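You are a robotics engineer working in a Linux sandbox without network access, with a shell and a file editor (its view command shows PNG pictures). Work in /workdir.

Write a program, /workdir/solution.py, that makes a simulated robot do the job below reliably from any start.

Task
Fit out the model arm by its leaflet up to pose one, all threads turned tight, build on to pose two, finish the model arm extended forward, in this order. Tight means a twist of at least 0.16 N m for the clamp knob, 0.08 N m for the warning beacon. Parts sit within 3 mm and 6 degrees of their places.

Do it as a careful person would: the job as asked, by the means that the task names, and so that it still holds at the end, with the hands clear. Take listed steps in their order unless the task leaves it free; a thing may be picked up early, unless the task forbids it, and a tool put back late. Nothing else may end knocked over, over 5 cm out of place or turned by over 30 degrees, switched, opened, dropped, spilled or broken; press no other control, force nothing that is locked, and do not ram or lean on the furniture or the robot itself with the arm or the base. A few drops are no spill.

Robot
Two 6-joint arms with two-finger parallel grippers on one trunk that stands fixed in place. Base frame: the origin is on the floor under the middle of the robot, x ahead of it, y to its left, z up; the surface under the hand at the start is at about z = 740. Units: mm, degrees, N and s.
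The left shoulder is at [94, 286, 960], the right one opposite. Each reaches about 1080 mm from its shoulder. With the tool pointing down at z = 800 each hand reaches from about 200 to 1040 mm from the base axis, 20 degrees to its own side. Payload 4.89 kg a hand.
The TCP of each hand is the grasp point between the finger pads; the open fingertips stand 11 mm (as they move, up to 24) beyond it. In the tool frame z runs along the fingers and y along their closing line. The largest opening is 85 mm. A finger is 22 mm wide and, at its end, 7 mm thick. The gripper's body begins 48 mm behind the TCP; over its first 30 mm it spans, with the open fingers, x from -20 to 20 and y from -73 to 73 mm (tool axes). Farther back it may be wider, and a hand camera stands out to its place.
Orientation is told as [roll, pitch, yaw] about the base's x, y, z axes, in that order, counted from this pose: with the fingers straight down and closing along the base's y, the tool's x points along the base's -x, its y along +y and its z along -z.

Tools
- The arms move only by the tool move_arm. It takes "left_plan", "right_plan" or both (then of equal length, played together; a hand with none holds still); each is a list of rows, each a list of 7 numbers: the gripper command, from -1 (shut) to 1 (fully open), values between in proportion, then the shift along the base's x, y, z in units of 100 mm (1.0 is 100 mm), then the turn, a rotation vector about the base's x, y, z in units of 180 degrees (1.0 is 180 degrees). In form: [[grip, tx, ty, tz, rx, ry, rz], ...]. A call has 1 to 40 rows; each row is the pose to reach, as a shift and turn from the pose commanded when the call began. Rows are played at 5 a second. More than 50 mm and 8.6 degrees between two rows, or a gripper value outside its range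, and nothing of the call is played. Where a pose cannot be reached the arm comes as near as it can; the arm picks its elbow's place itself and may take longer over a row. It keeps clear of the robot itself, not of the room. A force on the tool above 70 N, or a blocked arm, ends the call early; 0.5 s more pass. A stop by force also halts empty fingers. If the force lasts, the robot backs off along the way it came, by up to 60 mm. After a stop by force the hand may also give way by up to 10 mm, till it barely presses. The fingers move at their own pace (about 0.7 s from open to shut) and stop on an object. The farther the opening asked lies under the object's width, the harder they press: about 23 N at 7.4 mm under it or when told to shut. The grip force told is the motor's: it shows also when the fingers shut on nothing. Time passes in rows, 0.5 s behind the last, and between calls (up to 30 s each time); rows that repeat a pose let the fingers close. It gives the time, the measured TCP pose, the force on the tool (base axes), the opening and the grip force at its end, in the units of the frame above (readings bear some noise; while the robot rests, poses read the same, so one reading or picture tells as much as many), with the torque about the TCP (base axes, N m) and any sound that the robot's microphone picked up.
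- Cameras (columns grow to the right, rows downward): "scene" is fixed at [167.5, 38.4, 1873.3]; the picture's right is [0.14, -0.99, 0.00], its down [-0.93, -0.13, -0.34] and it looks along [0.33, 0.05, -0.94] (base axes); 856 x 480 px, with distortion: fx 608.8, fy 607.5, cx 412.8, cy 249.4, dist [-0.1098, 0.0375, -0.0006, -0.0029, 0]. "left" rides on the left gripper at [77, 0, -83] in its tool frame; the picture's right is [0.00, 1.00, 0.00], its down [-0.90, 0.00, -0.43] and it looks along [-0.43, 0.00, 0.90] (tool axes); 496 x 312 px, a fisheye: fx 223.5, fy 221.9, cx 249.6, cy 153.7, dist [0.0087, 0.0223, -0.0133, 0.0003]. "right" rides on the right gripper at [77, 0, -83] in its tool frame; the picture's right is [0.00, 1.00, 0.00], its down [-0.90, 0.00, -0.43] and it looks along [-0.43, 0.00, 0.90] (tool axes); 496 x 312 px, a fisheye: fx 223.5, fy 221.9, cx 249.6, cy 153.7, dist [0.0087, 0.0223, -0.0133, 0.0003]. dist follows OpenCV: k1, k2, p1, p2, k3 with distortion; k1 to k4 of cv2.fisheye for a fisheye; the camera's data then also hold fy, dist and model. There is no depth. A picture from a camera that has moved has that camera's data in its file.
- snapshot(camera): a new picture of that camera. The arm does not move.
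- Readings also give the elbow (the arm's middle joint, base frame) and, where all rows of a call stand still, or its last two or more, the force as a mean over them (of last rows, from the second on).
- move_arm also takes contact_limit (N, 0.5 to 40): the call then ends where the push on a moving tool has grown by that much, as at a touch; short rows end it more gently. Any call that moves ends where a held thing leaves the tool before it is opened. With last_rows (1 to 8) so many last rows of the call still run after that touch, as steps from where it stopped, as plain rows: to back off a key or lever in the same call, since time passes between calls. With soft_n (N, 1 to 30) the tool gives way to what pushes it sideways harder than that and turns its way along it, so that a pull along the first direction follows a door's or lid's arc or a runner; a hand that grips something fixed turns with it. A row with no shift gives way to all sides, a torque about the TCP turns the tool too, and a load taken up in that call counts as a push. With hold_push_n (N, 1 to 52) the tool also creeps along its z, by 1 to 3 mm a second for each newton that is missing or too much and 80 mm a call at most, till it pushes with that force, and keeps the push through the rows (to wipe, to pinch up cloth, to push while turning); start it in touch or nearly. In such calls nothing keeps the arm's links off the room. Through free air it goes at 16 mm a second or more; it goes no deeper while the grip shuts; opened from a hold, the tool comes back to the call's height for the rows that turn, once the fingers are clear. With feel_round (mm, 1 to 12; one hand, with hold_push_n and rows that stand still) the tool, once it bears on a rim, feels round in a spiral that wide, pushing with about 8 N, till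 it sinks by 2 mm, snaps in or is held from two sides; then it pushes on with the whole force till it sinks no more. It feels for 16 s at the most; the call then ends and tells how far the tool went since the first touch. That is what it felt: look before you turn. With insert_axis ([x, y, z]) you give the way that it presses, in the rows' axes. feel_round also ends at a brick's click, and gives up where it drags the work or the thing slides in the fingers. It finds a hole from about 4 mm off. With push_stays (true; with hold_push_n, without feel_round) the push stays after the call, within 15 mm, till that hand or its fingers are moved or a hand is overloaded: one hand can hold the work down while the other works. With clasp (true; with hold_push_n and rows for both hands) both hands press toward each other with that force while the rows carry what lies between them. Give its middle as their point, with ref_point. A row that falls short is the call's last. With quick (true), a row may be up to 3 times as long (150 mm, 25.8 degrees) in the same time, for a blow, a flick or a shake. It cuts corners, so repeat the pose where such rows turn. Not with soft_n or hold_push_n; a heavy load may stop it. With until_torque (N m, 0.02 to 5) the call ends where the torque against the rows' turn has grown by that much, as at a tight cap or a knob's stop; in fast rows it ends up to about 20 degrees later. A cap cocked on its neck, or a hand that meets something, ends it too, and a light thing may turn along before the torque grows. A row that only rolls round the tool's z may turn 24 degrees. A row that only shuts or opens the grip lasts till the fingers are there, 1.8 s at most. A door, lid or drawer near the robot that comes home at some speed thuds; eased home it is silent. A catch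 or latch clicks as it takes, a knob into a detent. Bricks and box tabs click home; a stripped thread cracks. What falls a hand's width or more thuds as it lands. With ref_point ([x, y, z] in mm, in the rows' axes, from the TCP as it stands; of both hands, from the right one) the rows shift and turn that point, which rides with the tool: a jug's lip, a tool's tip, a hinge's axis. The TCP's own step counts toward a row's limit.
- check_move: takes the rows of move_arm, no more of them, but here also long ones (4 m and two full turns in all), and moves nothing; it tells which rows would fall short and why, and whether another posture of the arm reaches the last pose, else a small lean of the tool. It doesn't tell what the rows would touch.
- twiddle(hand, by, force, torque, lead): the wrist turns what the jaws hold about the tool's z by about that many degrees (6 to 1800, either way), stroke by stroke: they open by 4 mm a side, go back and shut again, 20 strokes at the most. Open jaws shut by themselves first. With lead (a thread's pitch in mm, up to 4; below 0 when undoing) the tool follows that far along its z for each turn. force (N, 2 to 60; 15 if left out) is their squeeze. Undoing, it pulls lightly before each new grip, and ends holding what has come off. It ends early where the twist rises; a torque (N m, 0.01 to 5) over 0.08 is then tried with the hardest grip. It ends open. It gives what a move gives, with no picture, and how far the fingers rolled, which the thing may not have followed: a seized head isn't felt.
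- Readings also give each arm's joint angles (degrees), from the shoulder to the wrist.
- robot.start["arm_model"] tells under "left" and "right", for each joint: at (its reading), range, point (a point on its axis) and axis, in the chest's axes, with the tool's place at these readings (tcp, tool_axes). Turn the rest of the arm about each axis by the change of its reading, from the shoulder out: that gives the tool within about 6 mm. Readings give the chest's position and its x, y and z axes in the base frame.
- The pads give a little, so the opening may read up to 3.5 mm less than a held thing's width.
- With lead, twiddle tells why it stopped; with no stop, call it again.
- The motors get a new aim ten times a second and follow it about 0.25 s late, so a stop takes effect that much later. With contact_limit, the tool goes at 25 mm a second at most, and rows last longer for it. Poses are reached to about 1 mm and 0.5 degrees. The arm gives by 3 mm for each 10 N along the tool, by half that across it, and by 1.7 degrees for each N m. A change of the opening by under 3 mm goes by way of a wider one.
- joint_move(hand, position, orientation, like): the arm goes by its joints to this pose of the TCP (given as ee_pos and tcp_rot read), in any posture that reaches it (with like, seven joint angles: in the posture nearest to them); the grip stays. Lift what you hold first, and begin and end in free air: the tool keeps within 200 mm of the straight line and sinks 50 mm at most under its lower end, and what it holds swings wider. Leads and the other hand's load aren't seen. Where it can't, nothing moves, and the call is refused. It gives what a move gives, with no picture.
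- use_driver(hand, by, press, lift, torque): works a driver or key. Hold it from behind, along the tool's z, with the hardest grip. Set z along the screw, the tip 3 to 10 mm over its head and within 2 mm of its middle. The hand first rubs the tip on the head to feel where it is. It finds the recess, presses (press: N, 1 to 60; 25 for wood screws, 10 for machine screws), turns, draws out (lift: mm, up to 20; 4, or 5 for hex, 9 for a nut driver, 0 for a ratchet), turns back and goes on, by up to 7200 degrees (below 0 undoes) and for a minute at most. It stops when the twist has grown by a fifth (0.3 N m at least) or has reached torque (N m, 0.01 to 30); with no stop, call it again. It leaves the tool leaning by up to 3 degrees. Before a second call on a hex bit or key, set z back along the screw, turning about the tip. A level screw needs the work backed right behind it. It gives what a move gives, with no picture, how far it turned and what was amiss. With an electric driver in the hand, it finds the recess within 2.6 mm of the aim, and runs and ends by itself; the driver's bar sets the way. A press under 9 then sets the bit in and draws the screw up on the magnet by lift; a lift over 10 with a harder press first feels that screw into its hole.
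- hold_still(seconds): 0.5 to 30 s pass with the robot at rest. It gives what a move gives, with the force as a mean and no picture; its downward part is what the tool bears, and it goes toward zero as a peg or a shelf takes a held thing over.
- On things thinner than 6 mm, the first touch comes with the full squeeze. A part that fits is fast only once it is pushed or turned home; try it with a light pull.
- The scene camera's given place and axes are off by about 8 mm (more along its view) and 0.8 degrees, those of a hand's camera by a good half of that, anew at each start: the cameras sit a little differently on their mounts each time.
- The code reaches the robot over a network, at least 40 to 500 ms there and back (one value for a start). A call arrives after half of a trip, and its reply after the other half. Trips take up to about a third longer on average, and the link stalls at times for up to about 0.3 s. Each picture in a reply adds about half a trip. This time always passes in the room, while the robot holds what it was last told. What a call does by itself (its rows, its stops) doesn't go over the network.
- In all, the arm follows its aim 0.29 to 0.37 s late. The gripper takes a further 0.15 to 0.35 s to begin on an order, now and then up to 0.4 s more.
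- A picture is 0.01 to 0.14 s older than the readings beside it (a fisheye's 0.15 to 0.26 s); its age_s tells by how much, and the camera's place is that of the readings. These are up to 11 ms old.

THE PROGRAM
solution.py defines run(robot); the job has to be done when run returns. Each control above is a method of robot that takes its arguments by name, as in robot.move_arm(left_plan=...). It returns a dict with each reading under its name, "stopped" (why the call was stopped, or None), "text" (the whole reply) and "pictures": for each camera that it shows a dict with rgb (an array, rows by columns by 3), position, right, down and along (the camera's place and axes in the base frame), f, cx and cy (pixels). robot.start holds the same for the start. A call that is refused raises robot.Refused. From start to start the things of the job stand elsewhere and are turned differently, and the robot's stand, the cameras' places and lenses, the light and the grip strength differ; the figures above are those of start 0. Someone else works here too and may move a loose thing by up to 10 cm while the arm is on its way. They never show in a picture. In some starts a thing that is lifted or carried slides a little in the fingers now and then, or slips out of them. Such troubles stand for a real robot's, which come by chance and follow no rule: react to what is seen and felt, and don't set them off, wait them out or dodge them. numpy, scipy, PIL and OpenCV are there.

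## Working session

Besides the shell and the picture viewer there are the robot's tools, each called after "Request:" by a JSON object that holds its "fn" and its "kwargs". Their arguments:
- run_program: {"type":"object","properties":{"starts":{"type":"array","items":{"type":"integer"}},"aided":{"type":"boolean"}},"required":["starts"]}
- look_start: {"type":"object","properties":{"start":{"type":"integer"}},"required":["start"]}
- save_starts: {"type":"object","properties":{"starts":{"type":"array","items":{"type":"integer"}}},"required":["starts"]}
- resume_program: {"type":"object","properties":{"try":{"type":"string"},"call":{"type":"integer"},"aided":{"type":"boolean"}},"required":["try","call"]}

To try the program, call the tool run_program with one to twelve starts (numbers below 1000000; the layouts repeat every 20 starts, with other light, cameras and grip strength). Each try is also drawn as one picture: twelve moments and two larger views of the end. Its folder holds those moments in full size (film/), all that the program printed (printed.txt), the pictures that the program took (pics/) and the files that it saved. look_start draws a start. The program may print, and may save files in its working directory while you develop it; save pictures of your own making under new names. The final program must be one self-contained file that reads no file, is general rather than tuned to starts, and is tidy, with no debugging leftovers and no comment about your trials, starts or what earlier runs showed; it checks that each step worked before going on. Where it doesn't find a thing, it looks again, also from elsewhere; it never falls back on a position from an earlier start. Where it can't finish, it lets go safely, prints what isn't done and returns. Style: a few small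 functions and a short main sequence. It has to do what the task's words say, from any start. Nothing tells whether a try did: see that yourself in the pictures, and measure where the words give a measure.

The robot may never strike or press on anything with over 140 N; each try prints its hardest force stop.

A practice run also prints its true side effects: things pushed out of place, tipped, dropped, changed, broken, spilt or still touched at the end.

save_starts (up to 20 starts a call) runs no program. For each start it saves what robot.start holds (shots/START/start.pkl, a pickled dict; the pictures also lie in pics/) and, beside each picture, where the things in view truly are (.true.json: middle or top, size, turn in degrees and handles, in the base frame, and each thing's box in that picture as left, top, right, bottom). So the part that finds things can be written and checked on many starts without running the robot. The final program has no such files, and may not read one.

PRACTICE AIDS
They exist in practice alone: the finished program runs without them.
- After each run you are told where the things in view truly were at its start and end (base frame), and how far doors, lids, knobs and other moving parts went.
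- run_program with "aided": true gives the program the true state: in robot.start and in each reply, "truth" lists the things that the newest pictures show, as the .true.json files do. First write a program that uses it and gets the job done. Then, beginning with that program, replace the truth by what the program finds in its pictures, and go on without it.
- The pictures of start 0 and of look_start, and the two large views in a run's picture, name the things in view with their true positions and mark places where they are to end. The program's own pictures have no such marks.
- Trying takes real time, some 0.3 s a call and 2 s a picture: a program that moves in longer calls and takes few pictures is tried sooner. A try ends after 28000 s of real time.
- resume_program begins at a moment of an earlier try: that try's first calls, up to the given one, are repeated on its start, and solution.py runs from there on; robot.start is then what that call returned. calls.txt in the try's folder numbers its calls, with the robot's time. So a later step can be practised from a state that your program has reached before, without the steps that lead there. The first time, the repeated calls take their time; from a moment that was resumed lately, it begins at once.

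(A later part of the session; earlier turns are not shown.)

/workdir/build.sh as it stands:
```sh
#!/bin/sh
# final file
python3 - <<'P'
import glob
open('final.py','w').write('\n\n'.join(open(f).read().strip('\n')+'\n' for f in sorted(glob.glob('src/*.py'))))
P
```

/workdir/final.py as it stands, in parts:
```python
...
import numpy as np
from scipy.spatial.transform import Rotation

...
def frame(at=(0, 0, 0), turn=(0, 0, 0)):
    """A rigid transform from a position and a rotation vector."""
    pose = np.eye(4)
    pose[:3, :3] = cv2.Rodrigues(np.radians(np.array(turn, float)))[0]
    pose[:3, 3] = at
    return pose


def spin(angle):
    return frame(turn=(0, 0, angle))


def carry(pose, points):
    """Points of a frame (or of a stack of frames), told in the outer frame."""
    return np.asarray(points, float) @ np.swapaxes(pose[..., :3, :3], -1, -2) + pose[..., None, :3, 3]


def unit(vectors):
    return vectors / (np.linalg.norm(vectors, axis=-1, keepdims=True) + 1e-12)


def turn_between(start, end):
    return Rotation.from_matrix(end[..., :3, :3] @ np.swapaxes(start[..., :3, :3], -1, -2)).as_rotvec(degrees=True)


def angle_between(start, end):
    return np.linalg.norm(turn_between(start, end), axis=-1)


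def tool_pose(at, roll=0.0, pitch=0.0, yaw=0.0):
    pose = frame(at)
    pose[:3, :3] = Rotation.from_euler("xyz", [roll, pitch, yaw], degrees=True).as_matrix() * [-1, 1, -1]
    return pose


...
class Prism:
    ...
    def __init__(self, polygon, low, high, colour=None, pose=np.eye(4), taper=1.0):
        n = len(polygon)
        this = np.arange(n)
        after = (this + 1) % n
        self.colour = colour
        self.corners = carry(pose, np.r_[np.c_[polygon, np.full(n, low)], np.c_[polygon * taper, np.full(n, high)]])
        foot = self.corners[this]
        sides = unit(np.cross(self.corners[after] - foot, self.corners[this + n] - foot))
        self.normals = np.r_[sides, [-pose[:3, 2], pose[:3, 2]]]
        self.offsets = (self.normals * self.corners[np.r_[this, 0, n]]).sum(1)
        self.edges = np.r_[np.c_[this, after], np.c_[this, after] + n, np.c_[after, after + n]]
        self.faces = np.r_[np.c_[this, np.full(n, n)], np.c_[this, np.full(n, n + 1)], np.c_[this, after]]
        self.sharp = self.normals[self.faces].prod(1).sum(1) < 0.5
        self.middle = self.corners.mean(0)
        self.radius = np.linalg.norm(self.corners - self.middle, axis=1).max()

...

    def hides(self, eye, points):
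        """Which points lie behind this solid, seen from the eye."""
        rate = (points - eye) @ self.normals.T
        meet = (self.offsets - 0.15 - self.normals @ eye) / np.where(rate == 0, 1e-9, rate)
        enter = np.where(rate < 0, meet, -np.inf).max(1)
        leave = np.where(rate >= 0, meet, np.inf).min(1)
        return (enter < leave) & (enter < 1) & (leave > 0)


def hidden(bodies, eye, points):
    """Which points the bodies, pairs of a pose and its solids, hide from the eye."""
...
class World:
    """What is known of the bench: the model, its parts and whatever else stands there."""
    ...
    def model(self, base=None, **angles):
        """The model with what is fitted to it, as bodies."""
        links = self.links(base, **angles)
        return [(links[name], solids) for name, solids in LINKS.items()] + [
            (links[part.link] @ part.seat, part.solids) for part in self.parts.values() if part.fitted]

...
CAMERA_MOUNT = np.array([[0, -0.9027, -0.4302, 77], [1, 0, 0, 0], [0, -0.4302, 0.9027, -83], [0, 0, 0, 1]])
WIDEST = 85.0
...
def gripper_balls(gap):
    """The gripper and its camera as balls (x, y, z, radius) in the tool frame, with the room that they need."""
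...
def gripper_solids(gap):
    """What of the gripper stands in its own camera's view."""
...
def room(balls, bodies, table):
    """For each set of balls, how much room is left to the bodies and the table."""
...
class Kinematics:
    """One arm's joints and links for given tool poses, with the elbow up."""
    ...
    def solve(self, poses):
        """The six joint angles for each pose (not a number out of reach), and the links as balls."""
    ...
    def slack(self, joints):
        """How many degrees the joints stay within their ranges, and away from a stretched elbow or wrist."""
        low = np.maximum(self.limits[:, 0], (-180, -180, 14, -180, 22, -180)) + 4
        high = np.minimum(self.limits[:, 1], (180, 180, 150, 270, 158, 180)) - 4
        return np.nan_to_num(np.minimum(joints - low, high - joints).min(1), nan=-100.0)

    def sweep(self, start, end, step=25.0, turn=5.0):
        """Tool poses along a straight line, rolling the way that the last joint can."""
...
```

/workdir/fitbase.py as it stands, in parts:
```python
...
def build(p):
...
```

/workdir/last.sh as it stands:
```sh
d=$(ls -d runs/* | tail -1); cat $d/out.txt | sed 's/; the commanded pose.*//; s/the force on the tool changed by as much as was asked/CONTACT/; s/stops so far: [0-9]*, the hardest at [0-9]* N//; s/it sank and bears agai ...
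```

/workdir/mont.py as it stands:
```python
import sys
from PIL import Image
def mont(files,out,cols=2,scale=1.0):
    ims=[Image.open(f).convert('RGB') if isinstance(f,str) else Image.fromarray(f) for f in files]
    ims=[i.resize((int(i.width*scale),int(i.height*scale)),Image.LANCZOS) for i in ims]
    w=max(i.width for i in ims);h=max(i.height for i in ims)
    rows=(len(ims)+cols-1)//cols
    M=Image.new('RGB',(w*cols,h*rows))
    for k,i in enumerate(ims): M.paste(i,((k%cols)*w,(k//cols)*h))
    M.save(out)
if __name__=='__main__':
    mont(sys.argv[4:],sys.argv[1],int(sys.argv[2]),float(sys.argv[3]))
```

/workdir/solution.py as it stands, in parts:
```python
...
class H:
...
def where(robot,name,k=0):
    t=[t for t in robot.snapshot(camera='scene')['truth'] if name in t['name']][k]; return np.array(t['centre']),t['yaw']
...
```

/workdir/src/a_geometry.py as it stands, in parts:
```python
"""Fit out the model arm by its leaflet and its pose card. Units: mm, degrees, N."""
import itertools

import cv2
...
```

```bash
cd /workdir; cat > src/d_seeing.py <<'E'
# ---------------------------------------------------------------- pictures

MAT = np.array([0.85, 1.0, 0.9])  # the mat's colour in white light
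COLOURS = ("unseen", "mat", "black", "light", "red", "orange", "yellow", "green", "blue", "purple")


class Camera:
    """A hand's fisheye: its lens, and what has been learned of its mount and its colour cast."""

    def __init__(self, picture):
        self.focal = np.array([picture["f"], picture["fy"]])
        self.centre = np.array([picture["cx"], picture["cy"]])
        self.bend = np.r_[picture["dist"][::-1], 1.0]
        rows, columns = picture["rgb"].shape[:2]
        offsets = (np.dstack(np.meshgrid(np.arange(columns), np.arange(rows))) - self.centre) / self.focal
        angle = bent = np.linalg.norm(offsets, axis=2, keepdims=True)
        for _ in range(8):
            angle = bent / np.polyval(self.bend, angle ** 2)
        self.rays = np.dstack([unit(offsets) * np.sin(angle), np.cos(angle)])
        self.lit = bent[..., 0] < 1.02
        self.lit[[0, 1, -2, -1]] = self.lit[:, [0, 1, -2, -1]] = False
        self.mount, self.shift = np.zeros(6), np.zeros(3)
        self.white = None

    def project(self, local):
        aside = np.hypot(local[..., :1], local[..., 1:2]) + 1e-9
        angle = np.arctan2(aside, local[..., 2:])
        return local[..., :2] / aside * angle * np.polyval(self.bend, angle ** 2) * self.focal + self.centre

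    def pose(self, told, mount=None, shift=None):
        """The true pose for a pose that a picture tells."""
        mount = self.mount if mount is None else mount
        return frame(self.shift if shift is None else shift) @ told @ frame(mount[:3], mount[3:])


class View:
    """One picture of a hand's camera."""

    def __init__(self, picture, camera, gap):
        self.camera, self.gap = camera, gap
        self.rgb = picture["rgb"].astype(np.float32)
        axes = Rotation.from_matrix(np.c_[picture["right"], picture["down"], picture["along"]])
        self.told = frame(picture["position"], axes.as_rotvec(degrees=True))

    @property
    def pose(self):
        return self.camera.pose(self.told)

    @property
    def eye(self):
        return self.pose[:3, 3]

    @property
    def tool(self):
        return frame(self.camera.shift) @ self.told @ np.linalg.inv(CAMERA_MOUNT)

    @property
    def gripper(self):
        return [(self.tool, gripper_solids(self.gap))]

    def project(self, points, pose=None):
        pose = self.pose if pose is None else pose
        return self.camera.project((points - pose[:3, 3]) @ pose[:3, :3])

    def pick_out(self, image, points):
        """What an image of this view holds where the points show; its border stands for all outside."""
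        pixels = np.rint(self.project(points)).astype(int)
        return image[pixels[..., 1].clip(0, image.shape[0] - 1), pixels[..., 0].clip(0, image.shape[1] - 1)]

    def on_level(self, pixels, height):
        """Where the rays of the pixels meet a level plane."""
        pixels = np.rint(pixels).astype(int)
        rays = self.camera.rays[pixels[..., 1], pixels[..., 0]] @ self.pose[:3, :3].T
        return self.eye + rays * ((height - self.eye[2]) / np.minimum(rays[..., 2:], -0.01))
E
cat > dev.py <<'E'
from final import *
import pickle, json, glob, time
from mont import mont
np.set_printoptions(precision=2,suppress=True,linewidth=170)
def truth_pose(part,t):
    R=spin(t['yaw'])@frame(turn=(t['tilt'],0,0))
    mid=(part.corners.min(0)+part.corners.max(0))/2
    return frame(t['centre'])@R@frame(-mid)
def truth_world(things,w=None):
    w=w or World(740.0); knobs=['rear clamp knob','front clamp knob']
    for t in things:
        n=t['name']
        if n=='clamp knob': n=knobs.pop(0)
        if n in w.parts: w.parts[n].pose=truth_pose(w.parts[n],t)
        if n in('model arm shoulder','model arm turret'): w.base=frame((*t['pivot'][:2],740))
    return w
def start_truth(s):
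    T={}
    for c in ('left','right','scene'):
        for t in json.load(open(f'shots/{s}/pics/000_{c}.true.json'))['things']: T[t['name'],tuple(t['centre'])]=t
    return list(T.values())
E
./build.sh; cat > t.py <<'E'
from dev import *
rows=[]
for s in range(20):
    d=pickle.load(open(f'shots/{s}/start.pkl','rb')); w=truth_world(start_truth(s))
    for h in ('left','right'):
        p=d['pictures'][h]; v=View(p,Camera(p),85)
        px=np.dstack(np.meshgrid(np.arange(496),np.arange(312)))
        P=v.on_level(px,740); m=v.camera.lit&(P[...,0]>300)&(P[...,0]<w.base[0,3])&(abs(P[...,1])<480)&(px[...,1]<200)
        mat=np.median(v.rgb[m],0); g=MAT/mat
        im=v.rgb*g
        ch=im[m]/im[m].mean(1,keepdims=True); lum=im[m][:,1]
        if s%3==0: print(s,h,mat,'lum',np.percentile(lum,[5,25,75,95]),'chroma',np.percentile(ch[:,1]-(ch[:,0]+ch[:,2])/2,[5,25,50,75,95]))
        for n,col,pt in [(n,q.colour,np.array([6,0,q.corners[:,2].max()])) for n,q in w.parts.items() if n.split()[0] in('rear','front','red','white','orange','stop')]+[('warning beacon','orange',np.array([0,0,30])),('force sensor','purple',np.array([11,0,16])),('yellow motor','yellow',np.array([0,17,30])),('green motor','green',np.array([0,14,30])),('blue motor','blue',np.array([0,10,30])),('yellow motor','black',np.array([0,17,16])),('yellow motor','light',np.array([0,17,3])),('base','plate',np.array([-40,60,8])),('base','stopbase',np.array([43,-72,16]))]:
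            T=w.base if n=='base' else w.parts[n].pose
            if T is None: continue
            X=carry(T,[pt]); u=v.project(X)[0]
            if not(30<u[0]<466 and 8<u[1]<170 and np.linalg.norm(X-v.eye)<520) or hidden(w.model(),v.eye,X)[0]: continue
            x,y=np.rint(u).astype(int); patch=im[y-2:y+3,x-2:x+3].reshape(-1,3)
            sat=patch.max(1)-patch.min(1)
            c=patch[np.argsort(sat)[-4]] if col not in('black','light','plate') else (patch[np.argsort(patch.sum(1))[5]] if col=='black' else patch[np.argsort(patch.sum(1))[-5]])
            rows.append((n+':'+col,*cv2.cvtColor(c[None,None].astype(np.float32),cv2.COLOR_RGB2HSV)[0,0],(c[1]-(c[0]+c[2])/2)/c.mean()))
for k in sorted({r[0] for r in rows}):
    A=np.array([r[1:] for r in rows if r[0]==k]); A[:,0]=(A[:,0]+30)%360-30
    print(k,len(A),*[np.percentile(A[:,i],[5,50,95]) for i in range(4)])
E
python3 t.py
```

```text
0 left [136. 154. 142.] lum [0.51 0.91 1.06 1.17] chroma [0.04 0.14 0.15 0.16 0.17]
0 right [137. 154. 141.] lum [0.6  0.92 1.06 1.16] chroma [0.03 0.14 0.14 0.15 0.16]
3 left [131. 154. 144.] lum [0.6  0.9  1.04 1.08] chroma [0.03 0.13 0.14 0.15 0.16]
3 right [102. 123. 113.] lum [0.53 0.93 1.05 1.11] chroma [0.01 0.12 0.13 0.14 0.15]
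6 left [137. 157. 151.] lum [0.59 0.92 1.06 1.11] chroma [0.04 0.14 0.15 0.16 0.17]
6 right [143. 157. 144.] lum [0.7  0.96 1.08 1.2 ] chroma [0.04 0.14 0.14 0.15 0.15]
9 left [142. 157. 145.] lum [0.54 0.9  1.08 1.18] chroma [0.04 0.14 0.15 0.15 0.16]
9 right [153. 179. 170.] lum [0.58 0.93 1.06 1.16] chroma [0.03 0.13 0.14 0.15 0.15]
12 left [110. 123. 112.] lum [0.55 0.89 1.11 1.16] chroma [0.04 0.15 0.16 0.16 0.17]
12 right [127. 143. 134.] lum [0.68 0.91 1.08 1.15] chroma [0.03 0.14 0.15 0.15 0.16]
15 left [ 97. 112. 103.] lum [0.58 0.86 1.06 1.13] chroma [0.03 0.14 0.15 0.16 0.17]
15 right [102. 127. 121.] lum [0.61 0.94 1.09 1.28] chroma [0.02 0.13 0.14 0.14 0.15]
18 left [121. 141. 134.] lum [0.58 0.91 1.09 1.16] chroma [0.03 0.14 0.15 0.16 0.17]
18 right [118. 137. 126.] lum [0.64 0.93 1.04 1.12] chroma [0.02 0.13 0.13 0.14 0.15]
base:plate 17 [160.45 169.51 188.38] [0.04 0.05 0.07] [0.87 0.93 1.14] [0.01 0.03 0.04]
blue motor:blue 34 [203.85 216.53 218.42] [0.4  0.74 0.79] [0.65 0.88 1.27] [-0.16 -0.13 -0.01]
force sensor:purple 21 [270.57 276.29 278.31] [0.23 0.47 0.49] [0.61 0.82 1.1 ] [-0.51 -0.47 -0.2 ]
front clamp knob:black 19 [148.26 189.98 207.93] [0.05 0.08 0.11] [0.33 0.39 0.5 ] [0.   0.02 0.08]
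green motor:green 34 [134.59 136.46 139.74] [0.4  0.57 0.65] [0.61 0.75 1.34] [0.44 0.73 0.91]
orange encoder:orange 19 [26.4  28.32 30.92] [0.48 0.7  0.72] [0.97 1.19 1.37] [-0.06 -0.03  0.01]
rear clamp knob:black 16 [161.13 180.37 196.56] [0.04 0.08 0.09] [0.31 0.37 0.46] [0.01 0.04 0.06]
red motor:red 15 [0.92 1.56 2.31] [0.71 0.76 0.79] [0.93 1.08 1.39] [-0.77 -0.72 -0.63]
stop button:red 21 [1.6  2.14 2.68] [0.66 0.71 0.74] [1.04 1.17 1.28] [-0.66 -0.62 -0.56]
warning beacon:orange 17 [27.79 30.48 33.17] [0.67 0.76 0.85] [1.15 1.27 1.38] [-0.04  0.01  0.07]
white encoder:light 23 [ 65.39  85.73 129.89] [0.03 0.05 0.07] [1.28 1.41 1.47] [0.02 0.04 0.05]
yellow motor:black 25 [ 62.04 182.47 201.2 ] [0.05 0.08 0.19] [0.3  0.35 0.6 ] [0.01 0.03 0.07]
yellow motor:light 24 [135.53 160.08 191.08] [0.04 0.06 0.08] [0.69 1.16 1.69] [0.02 0.04 0.06]
yellow motor:yellow 24 [47.23 48.81 51.12] [0.57 0.86 0.93] [0.87 1.08 1.51] [0.28 0.4  0.46]
```

```bash
cd /workdir; python3 - <<'E'
import re
a=open('src/a_geometry.py').read()
old=a[a.index('    def hides(self, eye, points):'):]
new='''    def entry(self, eye, points):
        """What share of the way from the eye to each point lies before this solid; infinite where it is missed."""
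        rate = (points - eye) @ self.normals.T
        meet = (self.offsets - self.skin - self.normals @ eye) / np.where(rate == 0, 1e-9, rate)
        enter = np.where(rate < 0, meet, -np.inf).max(1)
        leave = np.where(rate >= 0, meet, np.inf).min(1)
        return np.where((enter < leave) & (leave > 0), enter, np.inf)

    def outline(self, eye, spacing):
        """Points along the edges that show to the eye, and the edges' directions."""
        facing = (self.normals @ eye > self.offsets)[self.faces]
        shown = (facing[:, 0] != facing[:, 1]) | (facing.all(1) & self.sharp)
        starts, ends = self.corners[self.edges[shown].T]
        marks = np.r_[0, np.cumsum(np.linalg.norm(ends - starts, axis=1))]
        along = np.arange(spacing / 2, marks[-1], spacing)
        edge = np.searchsorted(marks, along) - 1
        directions = unit(ends - starts)[edge]
        return starts[edge] + directions * (along - marks[edge])[:, None], directions


def entries(bodies, eye, points):
    """Prism.entry for each solid of the bodies, which are pairs of a pose and its solids."""
    shares = [np.full(len(points), np.inf)]
    for pose, solids in bodies:
        local = carry(np.linalg.inv(pose), np.r_[[eye], points])
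        shares += [solid.entry(local[0], local[1:]) for solid in solids]
    return np.array(shares)


def hidden(bodies, eye, points):
    return entries(bodies, eye, points).min(0) < 1
'''
a=a.replace(old,new).replace("        self.colour = colour\n","        self.colour = colour\n        self.skin = min(0.15, (high - low) / 4)\n")
open('src/a_geometry.py','w').write(a)
E
cat > src/e_hand.py <<'E'
# ---------------------------------------------------------------- a hand

HIGH = 380.0  # above the table, clear of the upright model


class Hand:
    """One arm with its gripper and camera."""

    def __init__(self, robot, side, world):
        self.robot, self.side, self.world = robot, side, world
        self.arm = Kinematics(side, robot.start)
        self.camera = Camera(robot.start["pictures"][side])
        self.reading, self.sounds = robot.start, []
        self.opening = WIDEST
        self.held = self.grip = None  # a part, and its pose in the tool frame
        self.bias = self.read("ee_pos") - View(robot.start["pictures"][side], self.camera, WIDEST).tool[:3, 3]

    def read(self, name):
        return np.array(self.reading[f"{self.side}_{name}"], float)

    @property
    def pose(self):
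        return tool_pose(self.read("ee_pos") - self.bias + self.camera.shift, *self.read("tcp_rot"))

    @property
    def gap(self):
        return float(min(self.read("finger_gap"), WIDEST))

    def call(self, tool, **arguments):
        """Use one of the robot's tools; tells why it was stopped, if it was."""
        self.reading = getattr(self.robot, tool)(**arguments)
        self.sounds += [line for line in self.reading["text"].splitlines() if line.startswith("heard")]
        return self.reading["stopped"]

    def look(self):
        self.call("hold_still", seconds=0.5)
        view = View(self.robot.snapshot(camera=self.side)["pictures"][self.side], self.camera, self.gap)
        self.bias += 0.3 * (self.pose - view.tool)[:3, 3]
        return view

    def play(self, poses, **options):
        here = self.pose
        rows = np.c_[np.full(len(poses), 2 * self.opening / WIDEST - 1),
                     (poses[:, :3, 3] - here[:3, 3]) / 100, turn_between(here, poses) / 180]
        return self.call("move_arm", **{f"{self.side}_plan": rows.tolist()}, **options)

    def follow(self, path, step=40.0, turn=7.5, **options):
        """Move through the poses in rows of even pace; tells why it was stopped, if it was."""
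        path = np.array([self.pose, *path])
        lengths = np.linalg.norm(np.diff(path[:, :3, 3], axis=0), axis=1)
        marks = np.r_[0, np.cumsum(np.maximum(lengths / step, angle_between(path[:-1], path[1:]) / turn) + 1e-6)]
        times = np.linspace(0, marks[-1], int(marks[-1]) + 2)[1:]
        rows = np.tile(np.eye(4), (len(times), 1, 1))
        rows[:, :3, 3] = np.transpose([np.interp(times, marks, path[:, k, 3]) for k in range(3)])
        rows[:, :3, :3] = Slerp(marks, Rotation.from_matrix(path[:, :3, :3]))(times).as_matrix()
        for chunk in np.array_split(rows, (len(rows) + 19) // 20):
            stopped = self.play(np.r_[chunk, chunk[-1:]], **options)
            if stopped:
                return stopped
        return None

    def open(self, opening):
        self.opening = float(np.clip(opening, 0, WIDEST))
        self.play(self.pose[None])
E
sed -i 's/from scipy.spatial.transform import Rotation/from scipy.spatial.transform import Rotation, Slerp/' src/a_geometry.py
cat > devlog.py <<'E'


# ======== development wrapper
import pickle, time, traceback
np.set_printoptions(precision=2, suppress=True, linewidth=170)
OUT = open("out.txt", "w")
LOG = []
def say(*a): print(*a, file=OUT, flush=True)
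class Logger:
    def __init__(s, robot):
        s.r = robot; s.start = robot.start; s.Refused = robot.Refused; s.n = 0; s.time = robot.start.get("time_s", 0); s.truth = robot.start.get("truth")
        LOG.append(("start", {}, robot.start))
    def __getattr__(s, name):
        f = getattr(s.r, name)
        def g(**k):
            s.n += 1
            o = f(**k); LOG.append((name, k, o)); s.time = o.get("time_s", s.time); s.truth = o.get("truth", s.truth)
            return o
        return g
def dump():
    import zlib
    open("log.z", "wb").write(zlib.compress(pickle.dumps(LOG), 1))
E
cat > exp.py <<'E'
def run(robot):
    robot=Logger(robot); w=World(740.0); H=[Hand(robot,s,w) for s in('left','right')]
    def go(h,T):
        st=h.follow(h.arm.sweep(h.pose,T))
        if st or np.linalg.norm((h.pose-T)[:3,3])>3: say(h.side,st,h.pose[:3,3],T[:3,3])
    for h in H:
        go(h,frame((0,0,1120-h.pose[2,3]))@h.pose)
    go(H[1],tool_pose((420,-520,1120)))
    B=[t['pivot'] for c in('scene','left','right') for t in robot.snapshot(camera=c)['truth'] if 'pivot' in t and 'model' in t['name']][0]; B=np.array([B[0],B[1],740])
    for h in H:
        s=h.arm.sign
        for x,y in((700,370),(700,110),(500,110),(500,370)):
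            go(h,tool_pose((x,25+s*y,1120))); h.look()
        for tg,pitch,yaw,d in(((0,s*90+20,10),0,-60*s,230),((0,s*80+20,10),-25,-50*s,240),((0,s*60+20,10),15,10*s,210),((0,20,60),-40,0,230),((0,0,190),-60,-15*s,220)):
            T=tool_pose((0,0,0),0,pitch,yaw); C=T@CAMERA_MOUNT
            T[:3,3]=B+tg-d*unit(C[:3,2]-0.15*C[:3,1])-C[:3,3]
            w.base=frame(B); P=h.arm.sweep(h.pose,T); r=room(np.concatenate([carry(P,gripper_balls(85)[:,:3]),np.tile(gripper_balls(85)[:,3:],(len(P),1,1))],2),w.model(),740).min(); sl=h.arm.slack(h.arm.solve(P)[0]).min()
            if r<8 or sl<0: say('skip',h.side,tg,r,sl); continue
            go(h,T); h.look()
        if h is H[0] and B[0]==670 and B[1]==130:
            T=h.pose
            for d in((0,10,0),(0,.5,0),(0,.5,0),(0,-.5,0),(0,-.5,0),(0,-.5,0),(0,-1,0),(0,1,0),(-10,0,0),(.5,0,0),(.5,0,0),(.5,0,0),(-1,0,0),(0,0,10),(0,0,-.5),(0,0,-.5),(0,0,-.5),(0,0,1),(0,0,0),(0,0,0)):
                h.call('move_arm',left_plan=[[1,*np.divide(d,100),0,0,0]]); T=frame(d)@T; e=(h.pose-T)[:3,3]; h.call('hold_still',seconds=1); say(d,e,(h.pose-T)[:3,3],turn_between(T,h.pose))
        go(h,tool_pose((420,520*s,1120)))
    dump(); print(robot.time)
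E
./build.sh; cat final.py devlog.py exp.py > solution.py
```

```text
(no output)
```

Request:
{"fn": "run_program", "kwargs": {"starts": [0], "aided": true}}

```text
start 0: the program ran to its end; ended at 118 s after 90 calls; force stops 0; side effects: none; picture: runs/013_start0/film.png
truly, at the start (base frame, mm): clamp knob middle [367.0, 312.0, 750.0], turned 34.0 degrees; clamp knob middle [427.0, 117.0, 750.0], turned -92.0 degrees; warning beacon middle [581.0, 459.0, 760.0], turned -155.0 degrees; stop button middle [525.0, -212.0, 752.0], turned -175.0 degrees; red motor middle [626.0, 390.0, 758.0], turned 49.0 degrees; yellow motor middle [543.0, 257.0, 757.0], turned -82.0 degrees; white encoder middle [499.0, 365.0, 747.0], turned -73.0 degrees; green motor middle [549.0, 147.0, 754.0], turned -68.0 degrees; orange encoder middle [653.0, -192.0, 747.0], turned -68.0 degrees; blue motor middle [534.0, 48.0, 750.0], turned -78.0 degrees; force sensor middle [498.0, -277.0, 752.0], turned 81.0 degrees; model hand middle [676.0, -28.0, 763.0], turned -165.0 degrees; model arm wrist middle [688.0, 119.0, 1022.0], turned to -0.0 degrees (shut -100.0, open 100.0); model arm elbow middle [683.0, 122.0, 957.0], turned to 0.0 degrees (shut -30.0, open 135.0); model arm shoulder middle [666.0, 132.0, 871.0], turned to 0.0 degrees (shut -30.0, open 90.0); arm leaflet middle [870.0, 409.0, 873.0], turned -89.0 degrees
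truly, at the end (base frame, mm): clamp knob middle [367.0, 312.0, 750.0], turned 34.0 degrees; clamp knob middle [427.0, 117.0, 750.0], turned -92.0 degrees; warning beacon middle [581.0, 459.0, 760.0], turned -155.0 degrees; stop button middle [525.0, -212.0, 752.0], turned -175.0 degrees; red motor middle [626.0, 390.0, 758.0], turned 49.0 degrees; yellow motor middle [543.0, 257.0, 757.0], turned -82.0 degrees; white encoder middle [499.0, 365.0, 747.0], turned -73.0 degrees; green motor middle [549.0, 147.0, 754.0], turned -68.0 degrees; orange encoder middle [653.0, -192.0, 747.0], turned -68.0 degrees; blue motor middle [534.0, 48.0, 750.0], turned -78.0 degrees; force sensor middle [498.0, -277.0, 752.0], turned 81.0 degrees; model hand middle [676.0, -28.0, 763.0], turned -165.0 degrees; yellow circuit card middle [525.0, -517.0, 787.0], turned -90.0 degrees; blue circuit card middle [525.0, -553.0, 787.0], turned -90.0 degrees; white circuit card middle [525.0, -587.0, 787.0], turned -90.0 degrees; green circuit card middle [525.0, -625.0, 787.0], turned -90.0 degrees
truly, parts that move: model arm wrist turns from -100 (shut) to 100 (open) degrees: -0 at the start, -0 to -0 on the way, -0 at the end; model arm elbow turns from -30 (shut) to 135 (open) degrees: 0 at the start, 0 to 0 on the way, 0 at the end; model arm shoulder turns from -30 (shut) to 90 (open) degrees: 0 at the start, 0 to 0 on the way, 0 at the end; model arm turret turns from -30 (shut) to 30 (open) degrees: -0 at the start, -0 to -0 on the way, -0 at the end
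118.0
```

```bash
cd /workdir; sh last.sh; du -sh runs; df -h . | tail -1
```

```text
skip left (0, 20, 60) -30.489408425444964 19.801502497186164
skip left (0, 0, 190) -14.916781943828074 9.915654185869045
(0, 10, 0) [ 0.3 -0.1 -0.2] [ 0.3 -0.4 -0.2] [0. 0. 0.]
(0, 0.5, 0) [ 0.3 -1. -0.2] [ 0.3 -1. -0.2] [0. 0. 0.]
(0, 0.5, 0) [ 0.2 -0.2 -0.6] [ 0.2 -0.3 -0.6] [0. 0. 0.]
(0, -0.5, 0) [ 0.2 0.2 -0.6] [ 0.2 0.2 -0.6] [0. 0. 0.]
(0, -0.5, 0) [ 0.4 -0.2 -0.6] [ 0.4 -0.2 -0.6] [0. 0. 0.]
(0, -0.5, 0) [ 0.5 -0.7 -0.4] [ 0.5 -0.7 -0.5] [0. 0. 0.]
(0, -1, 0) [ 0.7 -0.7 -0.4] [ 0.7 -0.7 -0.5] [0. 0. 0.]
(0, 1, 0) [ 0.5 -0.8 -0.4] [ 0.5 -0.9 -0.4] [0. 0. 0.]
(-10, 0, 0) [ 0. -0.4 -1.3] [ 0.3 -0.5 -1.2] [-0.07 0.39 0. ]
(0.5, 0, 0) [ 0.9 -0.3 -1.1] [ 0.7 -0.4 -1. ] [-0.07 0.39 0. ]
(0.5, 0, 0) [ 0.2 -0.5 -1. ] [ 0.2 -0.4 -1. ] [-0.07 0.39 0. ]
(0.5, 0, 0) [ 0.4 -0.1 -1. ] [ 0.4 -0.1 -1. ] [-0.07 0.39 0. ]
(-1, 0, 0) [ 0.6 -0.5 -0.7] [ 0.7 -0.5 -0.8] [-0.07 0.39 0. ]
(0, 0, 10) [ 0.7 -0.4 -0.2] [ 0.8 -0.5 -0.5] [-0.07 0.39 0. ]
(0, 0, -0.5) [ 0.7 -0.5 -1. ] [ 0.7 -0.5 -0.7] [-0.07 0.39 0. ]
(0, 0, -0.5) [ 0.7 -0.5 -0.2] [ 0.7 -0.5 -0.2] [-0.07 0.39 0. ]
(0, 0, -0.5) [ 1.1 -0.6 -0.6] [ 1.2 -0.6 -0.6] [-0.07 0.39 0. ]
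(0, 0, 1) [ 0.9 -0.6 -1. ] [ 1. -0.6 -0.9] [-0.07 0.39 0. ]
(0, 0, 0) [ 1. -0.6 -0.9] [ 1. -0.6 -0.9] [-0.07 0.39 0. ]
(0, 0, 0) [ 1. -0.6 -0.9] [ 1. -0.6 -0.9] [-0.07 0.39 0. ]
skip right (0, -70.0, 10) -18.613229688529948 44.53306318579055
skip right (0, -40.0, 10) -26.642329201365193 18.23229740213108
208M	runs
/dev/vda        252G  1.6G   80G   2% /
```

```bash
cd /workdir; python3 - <<'E'
a=open('src/d_seeing.py').read()
a=a.replace('''        self.white = None

    def project(self, local):''','''        self.white = None
        self.pixels = np.dstack(np.meshgrid(np.arange(columns), np.arange(rows)))

    def project(self, local):''')
a=a.replace('''        offsets = (np.dstack(np.meshgrid(np.arange(columns), np.arange(rows))) - self.centre) / self.focal
''','''        self.pixels = np.dstack(np.meshgrid(np.arange(columns), np.arange(rows)))
        offsets = (self.pixels - self.centre) / self.focal
''').replace('''        self.white = None
        self.pixels = np.dstack(np.meshgrid(np.arange(columns), np.arange(rows)))
''','''        self.white = None
''')
a+='''
    @functools.cached_property
    def free(self):
        """The pixels that show the room, not the gripper or the lens's rim."""
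        rays = self.camera.rays[::2, ::2]
        covered = hidden(self.gripper, self.eye, carry(self.pose, 300 * rays.reshape(-1, 3))).reshape(rays.shape[:2])
        return self.camera.lit & (cv2.resize(covered.astype(np.uint8), self.camera.lit.shape[::-1]) == 0)

    @functools.cached_property
    def colours(self):
        """Each pixel's index in COLOURS. A camera's first view, mostly of the mat, sets its white."""
        if self.camera.white is None:
            below = self.camera.rays @ self.pose[2, :3] < -0.8
            self.camera.white = MAT / np.median(self.rgb[self.free & below], axis=0)
        rgb = (cv2.GaussianBlur(self.rgb, (0, 0), 0.6) * self.camera.white).astype(np.float32)
        hue, saturation, value = cv2.split(cv2.cvtColor(rgb, cv2.COLOR_RGB2HSV))
        greenish = rgb @ (-0.5, 1, -0.5) > 0.09 * rgb.mean(2)
        mat = greenish & (hue > 85) & (hue < 190) & (saturation < 0.33) & (value > 0.3)
        if (mat & self.free).mean() > 0.05:
            value = value / np.median(value[mat & self.free])
        strong = (saturation > 0.33) & (value > 0.22)
        tints = 4 + np.digitize((hue + 30) % 360 - 30, (14, 39, 90, 180, 245))
        return np.select([~self.free, strong, mat, value < 0.58], [0, tints, 1, 2], 3).astype(np.uint8)

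    def blobs(self, colour):
        """The middle and the size in pixels of each patch of a colour."""
        stats, middles = cv2.connectedComponentsWithStats((self.colours == COLOURS.index(colour)).astype(np.uint8))[2:]
        return middles[1:], stats[1:, cv2.CC_STAT_AREA]
'''
open('src/d_seeing.py','w').write(a)
g=open('src/a_geometry.py').read().replace("import itertools\n","import functools\nimport itertools\n"); open('src/a_geometry.py','w').write(g)
E
./build.sh; cat >> dev.py <<'E'
PAL=np.array([(60,0,60),(120,170,130),(0,0,0),(230,230,230),(255,0,0),(255,140,0),(255,255,0),(0,200,0),(0,0,255),(160,0,255)],np.uint8)
def load(run):
    import zlib
    return pickle.loads(zlib.decompress(open(glob.glob(f'runs/{run:03d}_*')[0]+'/log.z','rb').read()))
def flip(im): return np.ascontiguousarray(im[::-1,::-1]).astype(np.uint8)
E
cat > t.py <<'E'
from dev import *
ims=[]
for s in (2,4,10,13,14,16,19,11,1):
    d=pickle.load(open(f'shots/{s}/start.pkl','rb'))
    p=d['pictures']['left' if s%2 else 'right']; v=View(p,Camera(p),85)
    t=time.time(); ims.append(flip(PAL[v.colours])); print(time.time()-t,end=' ')
mont(ims,'v/a.png',3,1)
E
python3 t.py
```

```text
0.049799442291259766 0.03758430480957031 0.034989118576049805 0.03470754623413086 0.034609079360961914 0.033035993576049805 0.03311967849731445 0.03574204444885254 0.03466296195983887 
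```

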